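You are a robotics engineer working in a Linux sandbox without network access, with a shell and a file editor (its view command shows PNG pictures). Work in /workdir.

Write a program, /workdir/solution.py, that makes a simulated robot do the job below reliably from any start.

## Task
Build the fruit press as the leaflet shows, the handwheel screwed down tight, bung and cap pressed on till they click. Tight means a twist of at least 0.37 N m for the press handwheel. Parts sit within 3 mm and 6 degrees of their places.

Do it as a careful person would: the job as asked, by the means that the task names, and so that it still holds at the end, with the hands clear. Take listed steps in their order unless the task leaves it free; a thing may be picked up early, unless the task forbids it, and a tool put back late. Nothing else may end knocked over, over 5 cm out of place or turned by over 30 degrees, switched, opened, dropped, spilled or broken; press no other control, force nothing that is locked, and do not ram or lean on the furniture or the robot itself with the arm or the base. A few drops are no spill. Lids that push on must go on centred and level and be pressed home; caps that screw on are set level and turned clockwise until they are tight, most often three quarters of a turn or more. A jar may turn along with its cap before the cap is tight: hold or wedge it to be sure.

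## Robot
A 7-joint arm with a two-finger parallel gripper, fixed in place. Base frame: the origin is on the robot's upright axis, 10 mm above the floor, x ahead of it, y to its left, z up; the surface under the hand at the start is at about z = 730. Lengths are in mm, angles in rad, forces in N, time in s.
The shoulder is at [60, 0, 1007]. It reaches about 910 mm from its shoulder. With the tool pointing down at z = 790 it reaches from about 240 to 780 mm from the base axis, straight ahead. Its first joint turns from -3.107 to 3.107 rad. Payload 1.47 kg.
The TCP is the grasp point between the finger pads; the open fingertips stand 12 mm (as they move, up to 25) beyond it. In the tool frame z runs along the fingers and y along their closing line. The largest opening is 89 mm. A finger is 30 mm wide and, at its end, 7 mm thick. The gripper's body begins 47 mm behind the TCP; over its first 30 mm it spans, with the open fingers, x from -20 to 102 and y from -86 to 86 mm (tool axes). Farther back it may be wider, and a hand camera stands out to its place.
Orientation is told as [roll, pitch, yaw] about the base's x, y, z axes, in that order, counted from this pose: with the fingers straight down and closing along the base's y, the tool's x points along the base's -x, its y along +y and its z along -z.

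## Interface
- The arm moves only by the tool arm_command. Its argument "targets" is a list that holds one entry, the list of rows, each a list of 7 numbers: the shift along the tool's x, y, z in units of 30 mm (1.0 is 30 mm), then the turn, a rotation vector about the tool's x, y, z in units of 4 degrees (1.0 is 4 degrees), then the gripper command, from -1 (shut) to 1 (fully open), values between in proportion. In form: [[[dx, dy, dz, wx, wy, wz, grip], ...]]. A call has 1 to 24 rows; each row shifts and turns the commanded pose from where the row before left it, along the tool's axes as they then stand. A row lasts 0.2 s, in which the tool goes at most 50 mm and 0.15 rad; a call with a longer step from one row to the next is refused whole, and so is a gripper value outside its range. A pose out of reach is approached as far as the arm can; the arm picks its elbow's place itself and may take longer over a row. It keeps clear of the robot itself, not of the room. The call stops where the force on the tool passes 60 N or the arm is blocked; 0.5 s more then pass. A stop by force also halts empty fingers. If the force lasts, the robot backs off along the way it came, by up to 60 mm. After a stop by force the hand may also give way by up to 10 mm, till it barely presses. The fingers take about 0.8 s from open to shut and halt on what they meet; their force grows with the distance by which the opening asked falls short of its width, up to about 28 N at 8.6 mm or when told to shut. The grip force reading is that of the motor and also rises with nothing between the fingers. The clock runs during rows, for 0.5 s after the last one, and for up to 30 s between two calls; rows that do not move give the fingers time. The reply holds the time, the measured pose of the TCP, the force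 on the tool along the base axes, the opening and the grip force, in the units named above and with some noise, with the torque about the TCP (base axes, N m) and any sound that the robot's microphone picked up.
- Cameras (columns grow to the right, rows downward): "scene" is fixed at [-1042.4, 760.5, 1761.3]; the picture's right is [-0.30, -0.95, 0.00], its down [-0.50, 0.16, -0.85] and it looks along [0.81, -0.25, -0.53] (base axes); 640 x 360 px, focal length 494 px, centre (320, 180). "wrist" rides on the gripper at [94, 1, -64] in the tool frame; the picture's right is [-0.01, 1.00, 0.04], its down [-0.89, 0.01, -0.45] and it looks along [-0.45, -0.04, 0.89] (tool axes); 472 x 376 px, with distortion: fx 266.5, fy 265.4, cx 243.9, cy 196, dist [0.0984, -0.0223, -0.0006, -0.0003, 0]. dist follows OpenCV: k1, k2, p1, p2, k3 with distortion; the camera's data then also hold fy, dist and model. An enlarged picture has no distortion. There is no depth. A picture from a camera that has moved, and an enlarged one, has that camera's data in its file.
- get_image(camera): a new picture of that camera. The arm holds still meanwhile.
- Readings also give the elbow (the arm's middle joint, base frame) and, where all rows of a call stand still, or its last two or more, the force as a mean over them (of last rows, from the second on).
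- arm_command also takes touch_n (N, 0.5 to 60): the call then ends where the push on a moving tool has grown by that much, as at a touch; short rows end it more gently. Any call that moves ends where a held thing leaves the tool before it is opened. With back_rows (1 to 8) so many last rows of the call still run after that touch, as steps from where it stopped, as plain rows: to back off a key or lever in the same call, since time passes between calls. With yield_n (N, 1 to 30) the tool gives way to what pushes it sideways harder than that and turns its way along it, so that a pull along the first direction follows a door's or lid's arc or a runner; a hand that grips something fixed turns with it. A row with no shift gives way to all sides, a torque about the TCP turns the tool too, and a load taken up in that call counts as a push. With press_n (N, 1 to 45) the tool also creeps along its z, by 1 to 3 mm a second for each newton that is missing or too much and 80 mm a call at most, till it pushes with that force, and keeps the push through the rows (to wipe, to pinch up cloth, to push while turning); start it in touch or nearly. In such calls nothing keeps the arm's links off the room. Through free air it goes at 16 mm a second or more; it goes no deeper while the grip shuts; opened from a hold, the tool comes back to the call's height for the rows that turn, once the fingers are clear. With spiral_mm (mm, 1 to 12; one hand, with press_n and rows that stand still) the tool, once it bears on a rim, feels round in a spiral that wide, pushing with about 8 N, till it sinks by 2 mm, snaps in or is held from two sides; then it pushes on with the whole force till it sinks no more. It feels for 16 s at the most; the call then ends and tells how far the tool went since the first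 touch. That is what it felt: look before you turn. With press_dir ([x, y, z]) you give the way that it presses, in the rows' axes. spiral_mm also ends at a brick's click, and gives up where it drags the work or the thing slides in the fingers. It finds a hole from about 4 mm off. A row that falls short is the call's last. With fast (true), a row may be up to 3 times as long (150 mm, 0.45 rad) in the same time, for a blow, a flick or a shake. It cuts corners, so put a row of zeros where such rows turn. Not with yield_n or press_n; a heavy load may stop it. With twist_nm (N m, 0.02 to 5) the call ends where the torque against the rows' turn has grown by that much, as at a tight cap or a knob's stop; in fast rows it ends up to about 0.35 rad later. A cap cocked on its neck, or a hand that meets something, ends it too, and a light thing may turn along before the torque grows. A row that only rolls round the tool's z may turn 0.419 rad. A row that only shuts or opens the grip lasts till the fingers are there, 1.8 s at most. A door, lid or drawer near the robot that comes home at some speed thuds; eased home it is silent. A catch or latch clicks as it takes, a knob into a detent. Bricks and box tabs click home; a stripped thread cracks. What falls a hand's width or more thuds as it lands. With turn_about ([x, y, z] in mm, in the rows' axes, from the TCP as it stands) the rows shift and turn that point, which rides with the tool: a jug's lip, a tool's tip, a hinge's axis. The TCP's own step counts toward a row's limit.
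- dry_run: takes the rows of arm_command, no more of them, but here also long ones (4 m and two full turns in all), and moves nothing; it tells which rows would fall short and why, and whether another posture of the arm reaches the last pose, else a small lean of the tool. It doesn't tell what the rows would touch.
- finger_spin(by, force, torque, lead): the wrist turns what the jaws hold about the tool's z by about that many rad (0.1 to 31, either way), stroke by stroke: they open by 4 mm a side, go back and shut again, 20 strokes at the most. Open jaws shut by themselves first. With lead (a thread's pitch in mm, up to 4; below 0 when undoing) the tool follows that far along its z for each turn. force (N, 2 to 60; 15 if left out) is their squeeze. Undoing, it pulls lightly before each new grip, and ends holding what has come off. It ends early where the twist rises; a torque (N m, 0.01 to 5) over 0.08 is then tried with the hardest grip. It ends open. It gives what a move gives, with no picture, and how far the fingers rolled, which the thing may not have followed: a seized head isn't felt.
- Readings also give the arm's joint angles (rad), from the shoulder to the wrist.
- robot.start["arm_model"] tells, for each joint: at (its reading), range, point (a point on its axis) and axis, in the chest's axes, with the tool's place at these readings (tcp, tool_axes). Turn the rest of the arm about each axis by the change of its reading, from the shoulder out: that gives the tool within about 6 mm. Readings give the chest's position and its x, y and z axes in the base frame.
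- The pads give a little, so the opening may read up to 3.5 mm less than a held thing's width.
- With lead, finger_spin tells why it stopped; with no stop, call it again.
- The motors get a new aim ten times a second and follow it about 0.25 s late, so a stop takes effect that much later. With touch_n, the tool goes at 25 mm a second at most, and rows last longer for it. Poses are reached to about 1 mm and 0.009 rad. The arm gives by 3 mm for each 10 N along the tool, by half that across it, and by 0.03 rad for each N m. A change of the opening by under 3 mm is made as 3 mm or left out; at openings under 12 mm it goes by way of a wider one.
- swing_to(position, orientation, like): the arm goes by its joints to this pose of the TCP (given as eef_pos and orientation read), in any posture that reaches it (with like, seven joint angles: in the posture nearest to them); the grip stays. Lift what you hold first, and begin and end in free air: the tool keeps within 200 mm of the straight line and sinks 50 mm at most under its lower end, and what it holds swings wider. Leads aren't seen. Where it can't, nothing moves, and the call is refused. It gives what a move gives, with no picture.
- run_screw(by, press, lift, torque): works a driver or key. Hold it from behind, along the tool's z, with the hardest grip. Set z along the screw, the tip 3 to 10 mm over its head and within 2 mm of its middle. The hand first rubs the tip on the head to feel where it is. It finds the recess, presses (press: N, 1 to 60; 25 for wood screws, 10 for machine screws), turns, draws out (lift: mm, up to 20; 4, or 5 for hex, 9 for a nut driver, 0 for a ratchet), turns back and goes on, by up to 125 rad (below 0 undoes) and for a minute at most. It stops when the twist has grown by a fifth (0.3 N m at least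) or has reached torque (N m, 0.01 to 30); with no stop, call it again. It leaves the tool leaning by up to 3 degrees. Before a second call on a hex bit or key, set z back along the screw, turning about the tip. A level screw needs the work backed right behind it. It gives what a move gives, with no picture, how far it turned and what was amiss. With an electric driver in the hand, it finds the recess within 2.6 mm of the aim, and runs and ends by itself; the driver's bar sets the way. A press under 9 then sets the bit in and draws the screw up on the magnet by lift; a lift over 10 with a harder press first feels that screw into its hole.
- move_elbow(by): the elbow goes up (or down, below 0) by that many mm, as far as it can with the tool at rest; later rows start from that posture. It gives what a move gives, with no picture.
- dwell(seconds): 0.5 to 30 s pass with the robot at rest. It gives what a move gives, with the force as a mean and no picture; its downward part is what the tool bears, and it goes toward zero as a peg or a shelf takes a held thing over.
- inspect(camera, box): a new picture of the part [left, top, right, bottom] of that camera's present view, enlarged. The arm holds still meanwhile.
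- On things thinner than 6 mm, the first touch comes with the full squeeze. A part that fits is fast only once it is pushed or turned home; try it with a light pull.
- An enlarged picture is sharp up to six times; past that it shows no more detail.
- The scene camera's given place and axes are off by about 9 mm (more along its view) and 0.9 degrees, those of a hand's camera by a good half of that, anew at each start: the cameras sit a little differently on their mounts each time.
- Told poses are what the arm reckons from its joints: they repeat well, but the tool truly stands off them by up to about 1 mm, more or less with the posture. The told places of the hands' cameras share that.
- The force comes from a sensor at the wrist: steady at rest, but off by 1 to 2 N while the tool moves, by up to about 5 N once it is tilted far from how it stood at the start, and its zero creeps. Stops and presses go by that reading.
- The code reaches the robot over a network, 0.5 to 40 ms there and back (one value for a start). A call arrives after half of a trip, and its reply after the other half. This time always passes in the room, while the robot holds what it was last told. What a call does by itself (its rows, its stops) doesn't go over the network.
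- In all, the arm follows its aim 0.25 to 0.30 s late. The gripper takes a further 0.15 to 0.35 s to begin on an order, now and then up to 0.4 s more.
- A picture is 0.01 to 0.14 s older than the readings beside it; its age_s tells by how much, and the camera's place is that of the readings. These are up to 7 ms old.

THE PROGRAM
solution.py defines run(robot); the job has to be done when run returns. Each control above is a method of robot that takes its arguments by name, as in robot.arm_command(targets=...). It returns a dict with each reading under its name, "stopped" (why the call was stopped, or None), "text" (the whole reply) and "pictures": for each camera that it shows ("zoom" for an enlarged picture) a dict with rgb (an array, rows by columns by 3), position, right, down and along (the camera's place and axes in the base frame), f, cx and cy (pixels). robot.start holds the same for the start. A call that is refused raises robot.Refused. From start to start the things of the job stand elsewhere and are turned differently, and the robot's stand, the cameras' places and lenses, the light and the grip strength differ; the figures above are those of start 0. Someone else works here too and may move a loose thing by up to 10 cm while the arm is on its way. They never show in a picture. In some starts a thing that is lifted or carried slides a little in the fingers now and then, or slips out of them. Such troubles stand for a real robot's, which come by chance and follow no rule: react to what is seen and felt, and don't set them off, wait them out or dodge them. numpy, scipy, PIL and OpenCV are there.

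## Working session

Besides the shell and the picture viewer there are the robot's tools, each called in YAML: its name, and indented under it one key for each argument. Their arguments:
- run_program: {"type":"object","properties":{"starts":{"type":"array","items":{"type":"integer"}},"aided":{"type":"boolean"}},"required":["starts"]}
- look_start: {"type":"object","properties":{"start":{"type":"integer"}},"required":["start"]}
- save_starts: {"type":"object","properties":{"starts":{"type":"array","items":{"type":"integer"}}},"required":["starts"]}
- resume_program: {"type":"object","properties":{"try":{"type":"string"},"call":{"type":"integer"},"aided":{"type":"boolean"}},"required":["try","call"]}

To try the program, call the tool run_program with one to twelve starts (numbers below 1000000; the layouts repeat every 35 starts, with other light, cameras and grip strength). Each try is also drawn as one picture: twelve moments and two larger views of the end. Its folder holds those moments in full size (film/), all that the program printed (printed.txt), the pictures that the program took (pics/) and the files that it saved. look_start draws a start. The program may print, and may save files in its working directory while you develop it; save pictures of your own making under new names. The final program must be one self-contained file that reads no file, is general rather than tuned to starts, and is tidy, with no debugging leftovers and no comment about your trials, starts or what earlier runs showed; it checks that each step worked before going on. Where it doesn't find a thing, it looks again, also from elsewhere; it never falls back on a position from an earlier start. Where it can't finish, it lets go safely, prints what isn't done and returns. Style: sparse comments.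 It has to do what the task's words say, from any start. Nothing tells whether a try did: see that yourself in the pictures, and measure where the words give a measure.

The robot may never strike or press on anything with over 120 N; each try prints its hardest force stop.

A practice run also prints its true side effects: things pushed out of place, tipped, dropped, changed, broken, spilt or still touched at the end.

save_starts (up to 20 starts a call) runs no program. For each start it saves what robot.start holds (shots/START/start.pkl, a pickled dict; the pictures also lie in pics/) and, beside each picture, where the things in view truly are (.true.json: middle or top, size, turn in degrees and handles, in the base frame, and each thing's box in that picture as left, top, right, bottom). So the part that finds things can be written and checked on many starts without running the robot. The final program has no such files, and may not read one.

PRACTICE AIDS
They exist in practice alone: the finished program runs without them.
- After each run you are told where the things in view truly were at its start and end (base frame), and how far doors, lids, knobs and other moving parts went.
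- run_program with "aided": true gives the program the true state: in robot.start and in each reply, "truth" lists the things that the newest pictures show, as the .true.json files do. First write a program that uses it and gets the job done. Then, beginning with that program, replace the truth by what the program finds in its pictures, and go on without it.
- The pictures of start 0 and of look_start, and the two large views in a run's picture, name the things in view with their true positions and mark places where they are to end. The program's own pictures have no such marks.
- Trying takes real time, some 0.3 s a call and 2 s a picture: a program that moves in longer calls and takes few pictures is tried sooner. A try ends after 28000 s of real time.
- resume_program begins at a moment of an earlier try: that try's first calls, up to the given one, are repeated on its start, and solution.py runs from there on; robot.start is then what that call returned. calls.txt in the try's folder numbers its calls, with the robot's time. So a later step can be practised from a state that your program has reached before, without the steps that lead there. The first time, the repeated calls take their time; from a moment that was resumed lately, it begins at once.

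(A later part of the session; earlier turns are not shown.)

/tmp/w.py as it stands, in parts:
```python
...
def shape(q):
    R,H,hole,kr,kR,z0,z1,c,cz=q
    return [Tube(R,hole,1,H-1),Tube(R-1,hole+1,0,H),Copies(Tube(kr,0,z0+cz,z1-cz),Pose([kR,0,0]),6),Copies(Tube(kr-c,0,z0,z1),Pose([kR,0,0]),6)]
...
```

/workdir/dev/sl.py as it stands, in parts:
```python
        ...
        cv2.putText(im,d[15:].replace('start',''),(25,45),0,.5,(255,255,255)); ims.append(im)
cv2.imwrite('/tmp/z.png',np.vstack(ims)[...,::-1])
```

```bash
cd /workdir; ls runs/060_start38 runs/060_start38/film; head -c 600 runs/060_start38/calls.txt; echo; tail -n 45 runs/060_start38/calls.txt | cut -c1-220 | head -8; ls dev/*.py dev/*.sh | tr '\n' ' '
```

```text
runs/060_start38:
calls.txt
film
film.png
pics
printed.txt
solution.py

runs/060_start38/film:
00_0s.png
01_32s.png
02_121s.png
03_175s.png
04_245s.png
05_342s.png
06_525s.png
07_721s.png
08_890s.png
09_1039s.png
10_1281s.png
11_1460s.png
1 1.4 s arm_command
2 2.9 s swing_to
3 2.9 s get_image
4 3.4 s dry_run
5 5.8 s arm_command
6 6.7 s arm_command
7 6.7 s inspect
8 6.7 s inspect
9 6.8 s dry_run
10 9.3 s arm_command
11 10.1 s arm_command
12 10.1 s inspect
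13 10.1 s inspect
14 10.1 s dry_run
15 11.3 s arm_command
16 14.1 s arm_command
17 14.1 s inspect
18 14.1 s inspect
19 14.1 s dry_run
20 15.3 s arm_command
21 16.0 s arm_command
22 16.0 s inspect
23 16.0 s inspect
24 16.1 s dry_run
25 18.9 s arm_command
26 19.6 s arm_command
27 19.6 s inspect
28 19.6 s inspect
29 19.7 s dry_run
30 20.9 s arm_command
31 23.4 s arm_command
32 23.
987 1397.9 s dry_run
988 1400.2 s arm_command
989 1405.2 s swing_to
990 1406.5 s arm_command
991 1407.6 s arm_command
992 1407.6 s inspect
993 1407.6 s dry_run
994 1408.8 s arm_command
dev/build.py dev/cal0.py dev/data.py dev/det.py dev/dv.py dev/e1.py dev/e10.py dev/e11.py dev/e12.py dev/e13.py dev/e14.py dev/e15.py dev/e16.py dev/e17.py dev/e18.py dev/e19.py dev/e2.py dev/e20.py dev/e3.py dev/e4.py dev/e5.py dev/e6.py dev/e7.py dev/e8.py dev/e9.py dev/ed.py dev/fz.py dev/g1.py dev/g10.py dev/g11.py dev/g12.py dev/g13.py dev/g2.py dev/g3.py dev/g4.py dev/g5.py dev/g6.py dev/g7.py dev/g8.py dev/g9.py dev/h1.py dev/lg.py dev/lg.sh dev/lib0.py dev/lib1.py dev/m.py dev/m2.py dev/m3.py dev/m4.py dev/meas.py dev/mock.py dev/mont.py dev/pv.py dev/show.py dev/sl.py dev/sol.py dev/st.py dev/t1.py dev/t2.py dev/t3.py dev/tr.py 
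```

View /workdir/runs/060_start38/film.png

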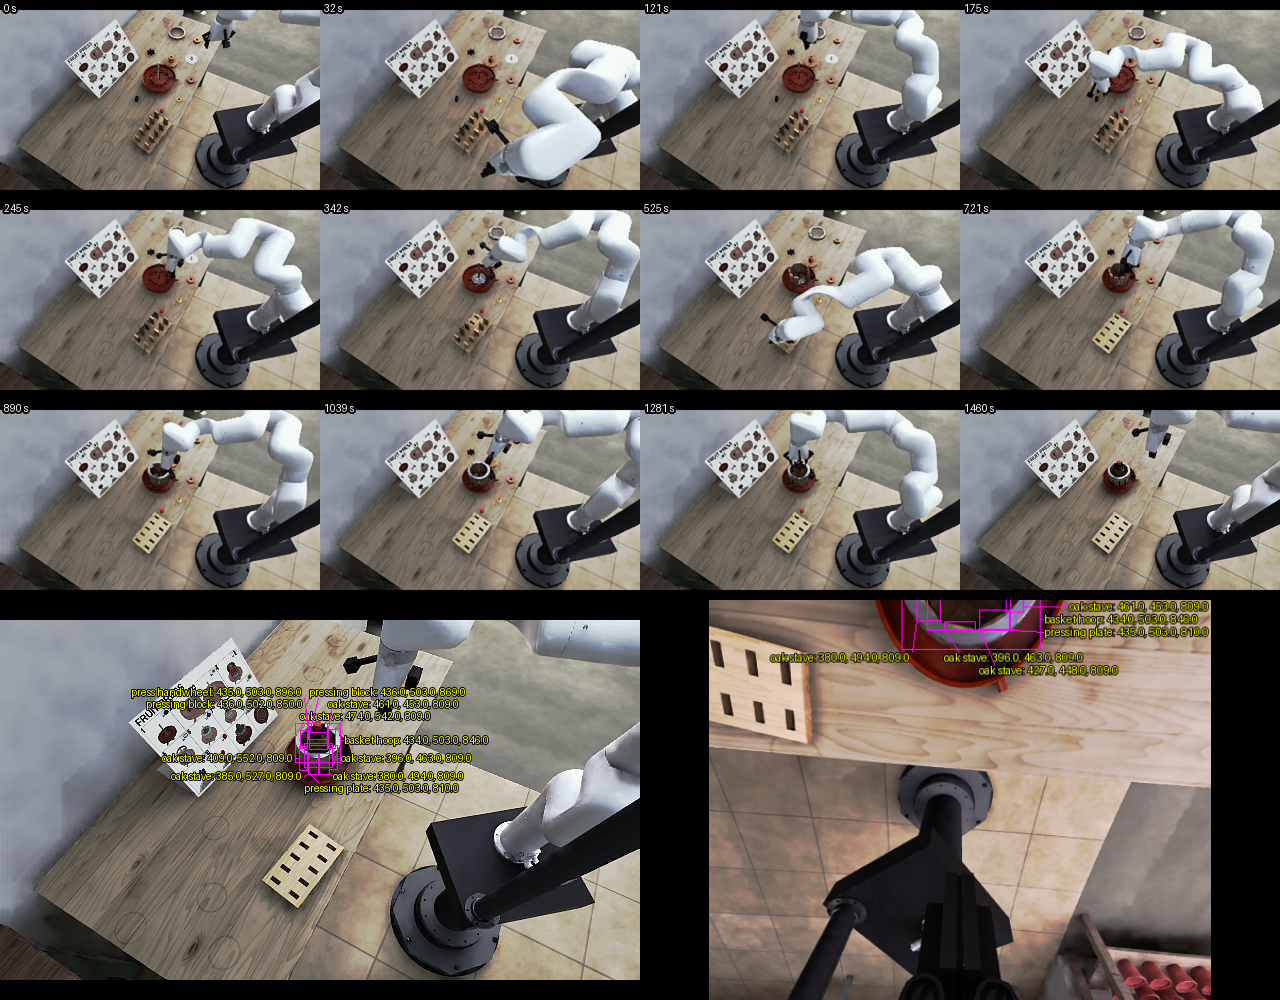

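```bash
cd /workdir; cat > dev/v60.py <<'E'
import numpy as np
D={
38:([(396,463,-44),(385,527,-117),(444,558,171),(491,512,-81),(485,478,-117),(380,494,99),(409,552,-154),(474,542,-44),(461,453,-153),(427,448,172)],809,[(434,503,846),(435,503,810),(436,502,850),(436,503,869),(435,502,883),(435,503,896)]),
47:([(338,533,-127),(400,551,161),(436,498,-92),(396,447,-163),(336,469,-56),(366,552,-164),(426,531,-56),(424,466,-129),(362,448,160),(326,501,-91)],808,[(381,500,843),(381,500,809),(382,499,847),(382,498,866),(381,500,879),(381,499,892)]),
49:([(333,362,-76),(358,422,-149),(422,417,140),(438,354,-112),(382,320,176),(336,395,-112),(391,430,175),(440,388,-76),(416,328,-148),(351,334,140)],811,[(387,375,847),(387,376,812),(386,376,851),(386,376,870),(387,375,884),(387,375,896)]),
52:([(495,301,143),(476,365,-108),(531,404,-1),(585,364,-73),(563,300,-146),(475,330,-73),(497,394,-145),(565,393,142),(584,328,-109),(528,289,179)],817,[(530,347,854),(531,346,817),(530,346,858),(530,347,878),(530,347,892),(530,347,905)]),
61:([(563,211,-174),(618,178,-67),(603,116,42),(540,111,149),(515,169,-103),(532,198,-139),(596,203,150),(620,145,-104),(573,104,-176),(519,136,113)],805,[(568,158,840),(568,158,806),(568,158,844),(567,158,862),(569,157,876),(568,157,888)]),
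62:([(485,376,-117),(543,404,171),(588,358,-81),(558,301,-153),(495,312,135),(509,399,-153),(573,389,135),(582,325,-117),(525,296,172),(479,342,-81)],811,[(533,350,847),(534,350,812),(534,350,850),(534,349,869),(534,350,883),(534,350,895)]),
63:([(646,31,-155),(708,17,133),(715,-47,-120),(657,-72,169),(614,-25,96),(679,34,168),(722,-14,97),(691,-69,-156),(627,-55,134),(621,8,-119)],806,[(668,-20,841),(669,-19,807),(667,-19,845),(667,-20,864),(669,-19,877),(668,-19,889)]),
64:([(496,39,-172),(551,10,116),(540,-51,-136),(478,-60,152),(451,-4,-100),(528,34,153),(556,-23,-100),(511,-66,-172),(455,-36,116),(466,25,-136)],809,[(503,-13,843),(504,-13,810),(503,-13,847),(503,-12,865),(503,-13,878),(503,-13,890)]),
65:([(276,494,-129),(342,512,159),(379,454,-93),(336,401,-165),(273,426,-58),(306,513,-166),(370,488,122),(366,421,-131),(301,404,158),(264,460,-93)],828,[(322,458,866),(322,457,829),(321,458,869),(320,457,890),(322,457,904),(321,457,917)]),
66:([(357,390,-79),(384,445,-150),(447,438,-44),(457,376,65),(401,346,172),(361,422,-116),(417,452,173),(462,408,-80),(434,352,-151),(372,361,-43)],816,[(410,399,851),(410,400,817),(410,399,854),(410,398,873),(409,398,886),(409,399,898)]),
67:([(409,457,-119),(468,484,169),(512,436,-85),(479,379,-156),(416,392,-47),(402,423,-83),(433,480,-154),(497,467,-47),(505,403,-119),(446,376,168)],825,[(458,429,861),(457,430,826),(456,430,865),(456,430,884),(457,430,898),(457,430,910)]),
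68:([(410,-270,117),(398,-333,-135),(336,-343,152),(308,-285,79),(353,-241,-172),(386,-246,153),(414,-303,81),(369,-348,-172),(312,-319,117),(323,-256,-136)],821,[(360,-294,856),(362,-295,822),(362,-294,860),(362,-295,879),(361,-295,892),(361,-294,904)]),
}
def rep(D):
  for k,(S,z,O) in D.items():
    S=np.array(S,float);O=np.array(O,float);p=S[:,0]+1j*S[:,1];c=p.mean();q=p-c;r=abs(q).mean();s=r/57
    ph=np.angle(((q/abs(q))**10).sum())/10;a=ph+np.round((np.angle(q)-ph)/(np.pi/5))*np.pi/5
    dy=(S[:,2]-np.degrees(a)+90+90)%180-90
    print(k,'s %.3f'%s,'sockets',len(set(np.round((a-ph)/(np.pi/5))%10)),'stave off %.1f yaw %.1f'%(abs(q-r*np.exp(1j*a)).max(),abs(dy).max()),'| off',np.round(abs(O[:,0]+1j*O[:,1]-c),1),'| h',np.round((O[:,2]-z)/s).astype(int))
if __name__=='__main__': rep(D)
E
python3 dev/v60.py
python3 - <<'E'
import glob,cv2,numpy as np
rows=[]
for n in (38,47,49,52,61,62,63,64,65,66,67,68):
    f=sorted(glob.glob(f'/workdir/runs/060_start{n}/film/11_*.png'))[0]
    im=cv2.imread(f); h,w=im.shape[:2]
    x=im.astype(np.float32); red=np.log(x[...,2]+20)-np.log(x[...,1]+20)
    m=cv2.GaussianBlur((red>0.55).astype(np.float32),(0,0),12); m[:, :w//5]=0; m[:,w*4//5:]=0; m[h*3//4:]=0
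    _,_,_,(u,v)=cv2.minMaxLoc(m)
    c=cv2.getRectSubPix(im,(80,80),(u,v-14)); c=cv2.resize(c,(320,320),interpolation=cv2.INTER_CUBIC)
    cv2.putText(c,str(n),(4,20),0,0.7,(0,255,255),2); rows.append(c)
print(im.shape)
cv2.imwrite('/tmp/z.png',np.vstack([np.hstack(rows[i:i+4]) for i in (0,4,8)]))
E
```

```text
38 s 0.979 sockets 10 stave off 0.8 yaw 1.5 | off [1.2 0.4 1.1 0.9 0.7 0.4] | h [38  1 42 61 76 89]
47 s 0.960 sockets 10 stave off 0.7 yaw 1.2 | off [0.4 0.4 1.2 1.9 0.4 0.6] | h [36  1 41 60 74 87]
49 s 0.965 sockets 10 stave off 0.9 yaw 0.6 | off [0.3 1.  1.2 1.2 0.3 0.3] | h [37  1 41 61 76 88]
52 s 1.008 sockets 10 stave off 0.9 yaw 1.1 | off [0.2 1.4 0.8 0.2 0.2 0.2] | h [37  0 41 60 74 87]
61 s 0.945 sockets 10 stave off 0.7 yaw 1.0 | off [0.9 0.9 0.9 1.3 1.1 0.1] | h [37  1 41 60 75 88]
62 s 0.962 sockets 10 stave off 0.5 yaw 1.5 | off [0.7 0.4 0.4 1.2 0.4 0.4] | h [37  1 41 60 75 87]
63 s 0.954 sockets 10 stave off 1.0 yaw 2.1 | off [0.8 1.  1.  1.3 1.  0.2] | h [37  1 41 61 74 87]
64 s 0.933 sockets 10 stave off 0.7 yaw 1.1 | off [0.3 0.8 0.3 1.2 0.3 0.3] | h [36  1 41 60 74 87]
65 s 1.013 sockets 10 stave off 0.8 yaw 2.0 | off [1.  0.8 0.8 1.3 0.8 0.4] | h [37  1 40 61 75 88]
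66 s 0.936 sockets 10 stave off 1.1 yaw 2.1 | off [0.8 1.3 0.8 1.3 1.  0.2] | h [37  1 41 61 75 88]
67 s 0.969 sockets 10 stave off 0.9 yaw 1.6 | off [1.5 0.4 0.8 0.8 0.4 0.4] | h [37  1 41 61 75 88]
68 s 0.951 sockets 10 stave off 0.9 yaw 1.5 | off [1.  1.3 1.2 1.3 0.6 0.4] | h [37  1 41 61 75 87]
(400, 640, 3)
```

View /tmp/z.png

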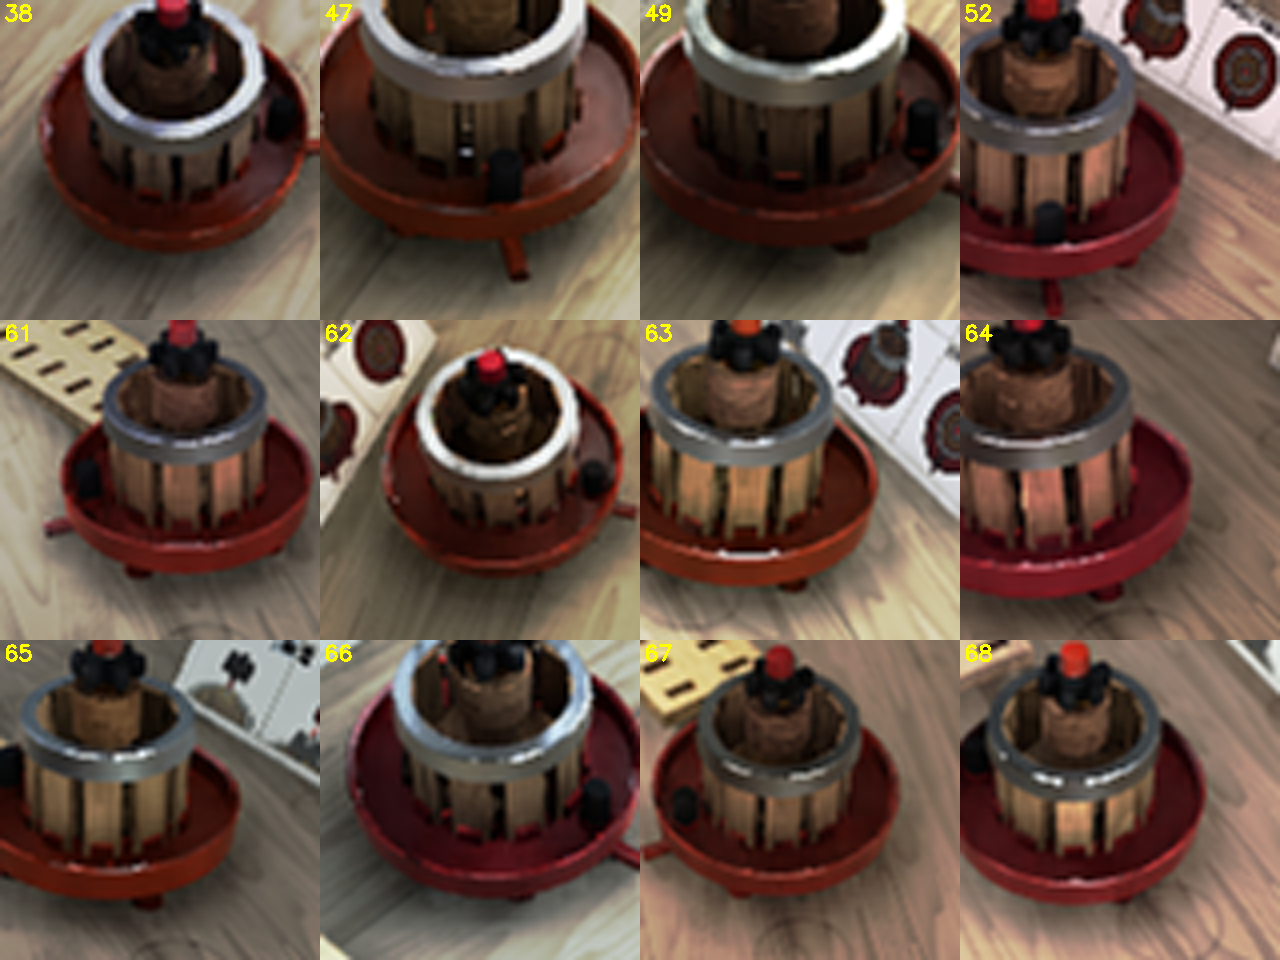

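```bash
cd /workdir; python3 - <<'E'
import glob,cv2,numpy as np
rows=[];L=[]
for n in (38,47,49,52,61,62,63,64,65,66,67,68):
    f=sorted(glob.glob(f'/workdir/runs/060_start{n}/film/11_*.png'))[0]
    im=cv2.imread(f); h,w=im.shape[:2]
    x=im.astype(np.float32); red=np.log(x[...,2]+20)-np.log(x[...,1]+20)
    m=cv2.GaussianBlur((red>0.55).astype(np.float32),(0,0),22); m[:, :w//5]=0; m[:,w*4//5:]=0; m[h*3//4:]=0
    _,_,_,(u,v)=cv2.minMaxLoc(m)
    c=cv2.getRectSubPix(im,(128,128),(u,v-22)); c=cv2.resize(c,(320,320),interpolation=cv2.INTER_CUBIC)
    cv2.putText(c,str(n),(4,20),0,0.7,(0,255,255),2); rows.append(c)
    white=((x.min(2)>150)&(np.ptp(x,axis=2)<28)).astype(np.float32); g=cv2.GaussianBlur(abs(cv2.Laplacian(x.mean(2),-1)),(0,0),25)*cv2.GaussianBlur(white,(0,0),25)
    _,_,_,(u,v)=cv2.minMaxLoc(g)
    c=cv2.getRectSubPix(im,(210,210),(u,v)); c=cv2.resize(c,(420,420),interpolation=cv2.INTER_CUBIC)
    cv2.putText(c,str(n),(4,20),0,0.7,(0,255,255),2); L.append(c)
cv2.imwrite('/tmp/z.png',np.vstack([np.hstack(rows[i:i+4]) for i in (0,4,8)]))
cv2.imwrite('/tmp/z2.png',np.vstack([np.hstack(L[i:i+4]) for i in (0,4,8)]))
E
```

```text
(no output)
```

View /tmp/z.png

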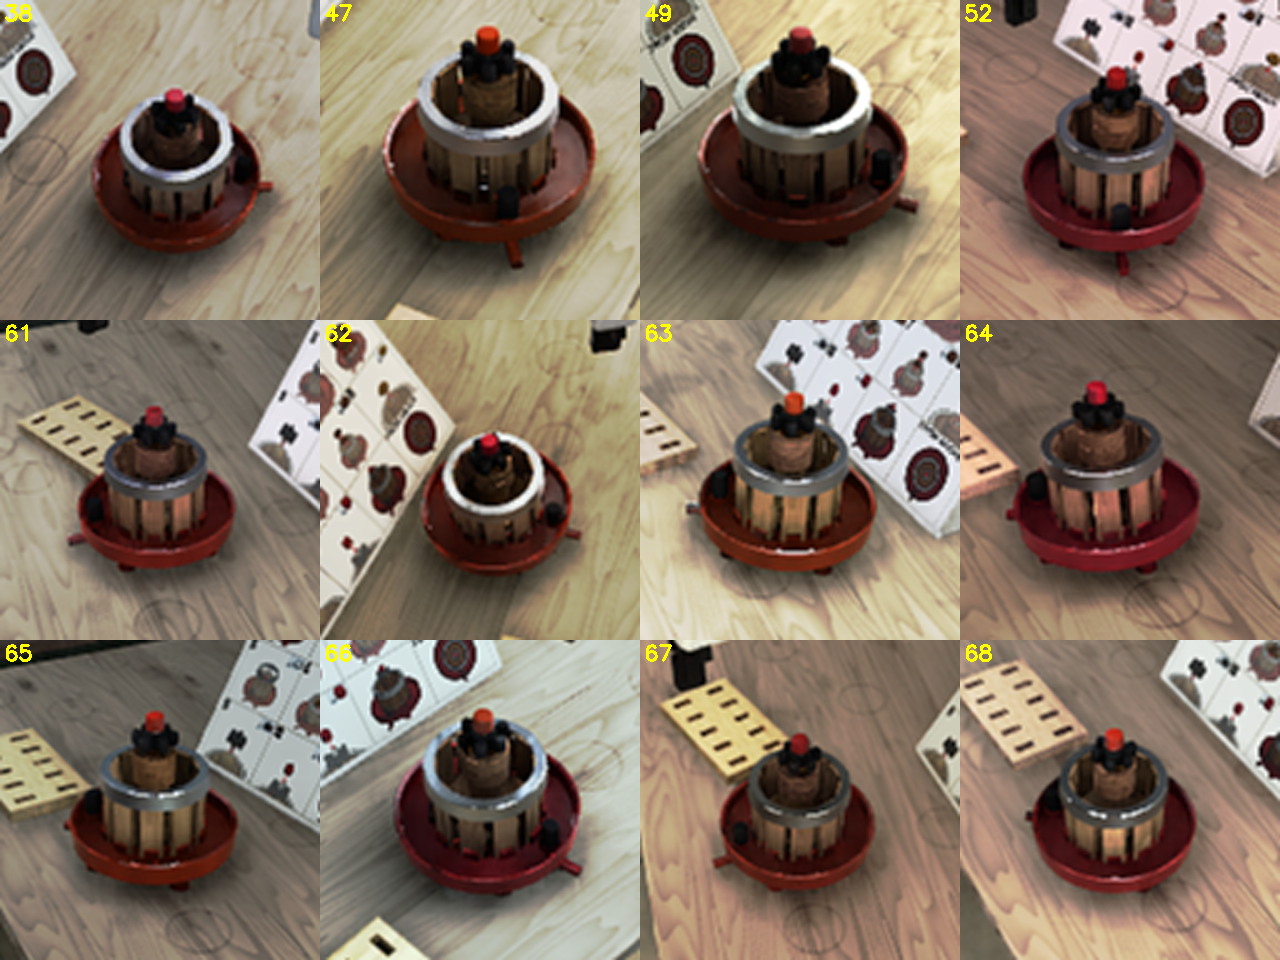

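View /tmp/z2.png

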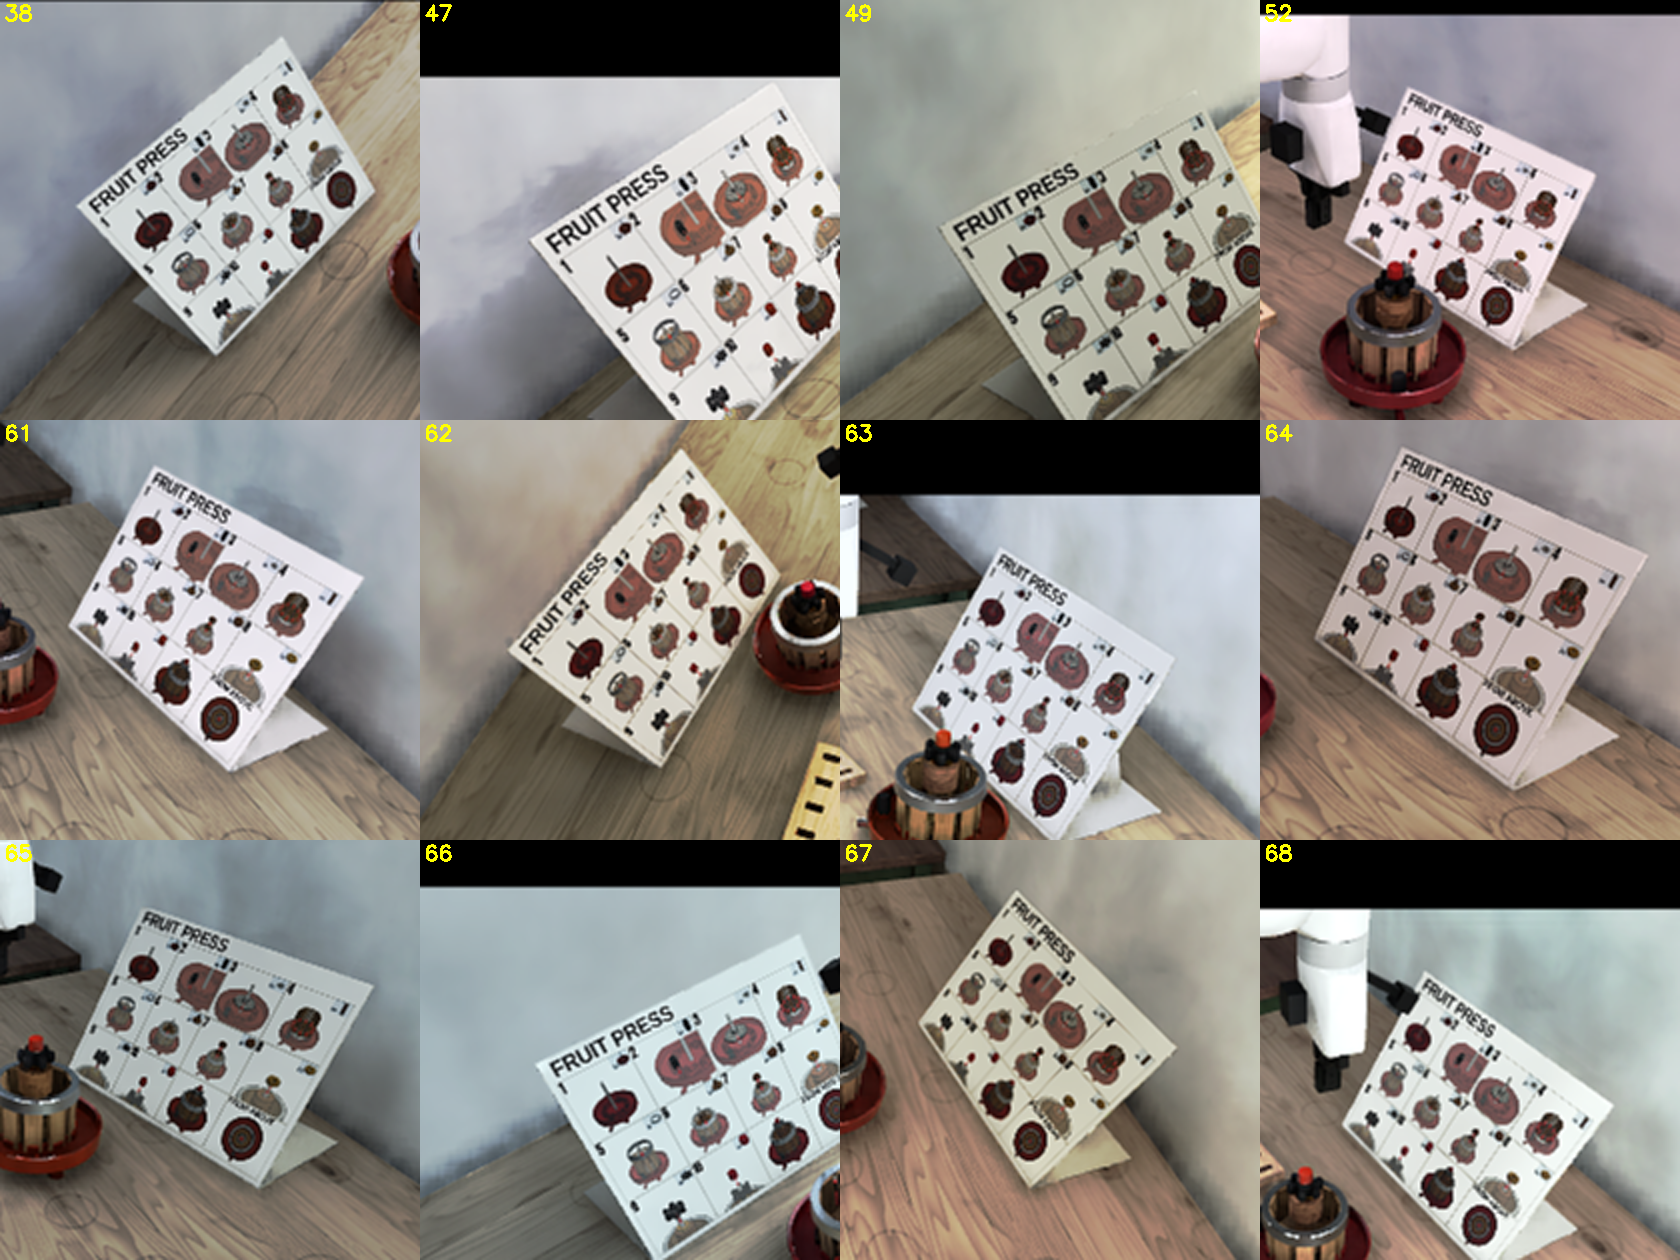

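```bash
cd /workdir; cat runs/060_start*/printed.txt | grep -c slipped; grep -l slipped runs/060_start*/printed.txt | wc -l; cmp solution.py /tmp/final_v1.py && echo same
```

```text
11
7
same
```

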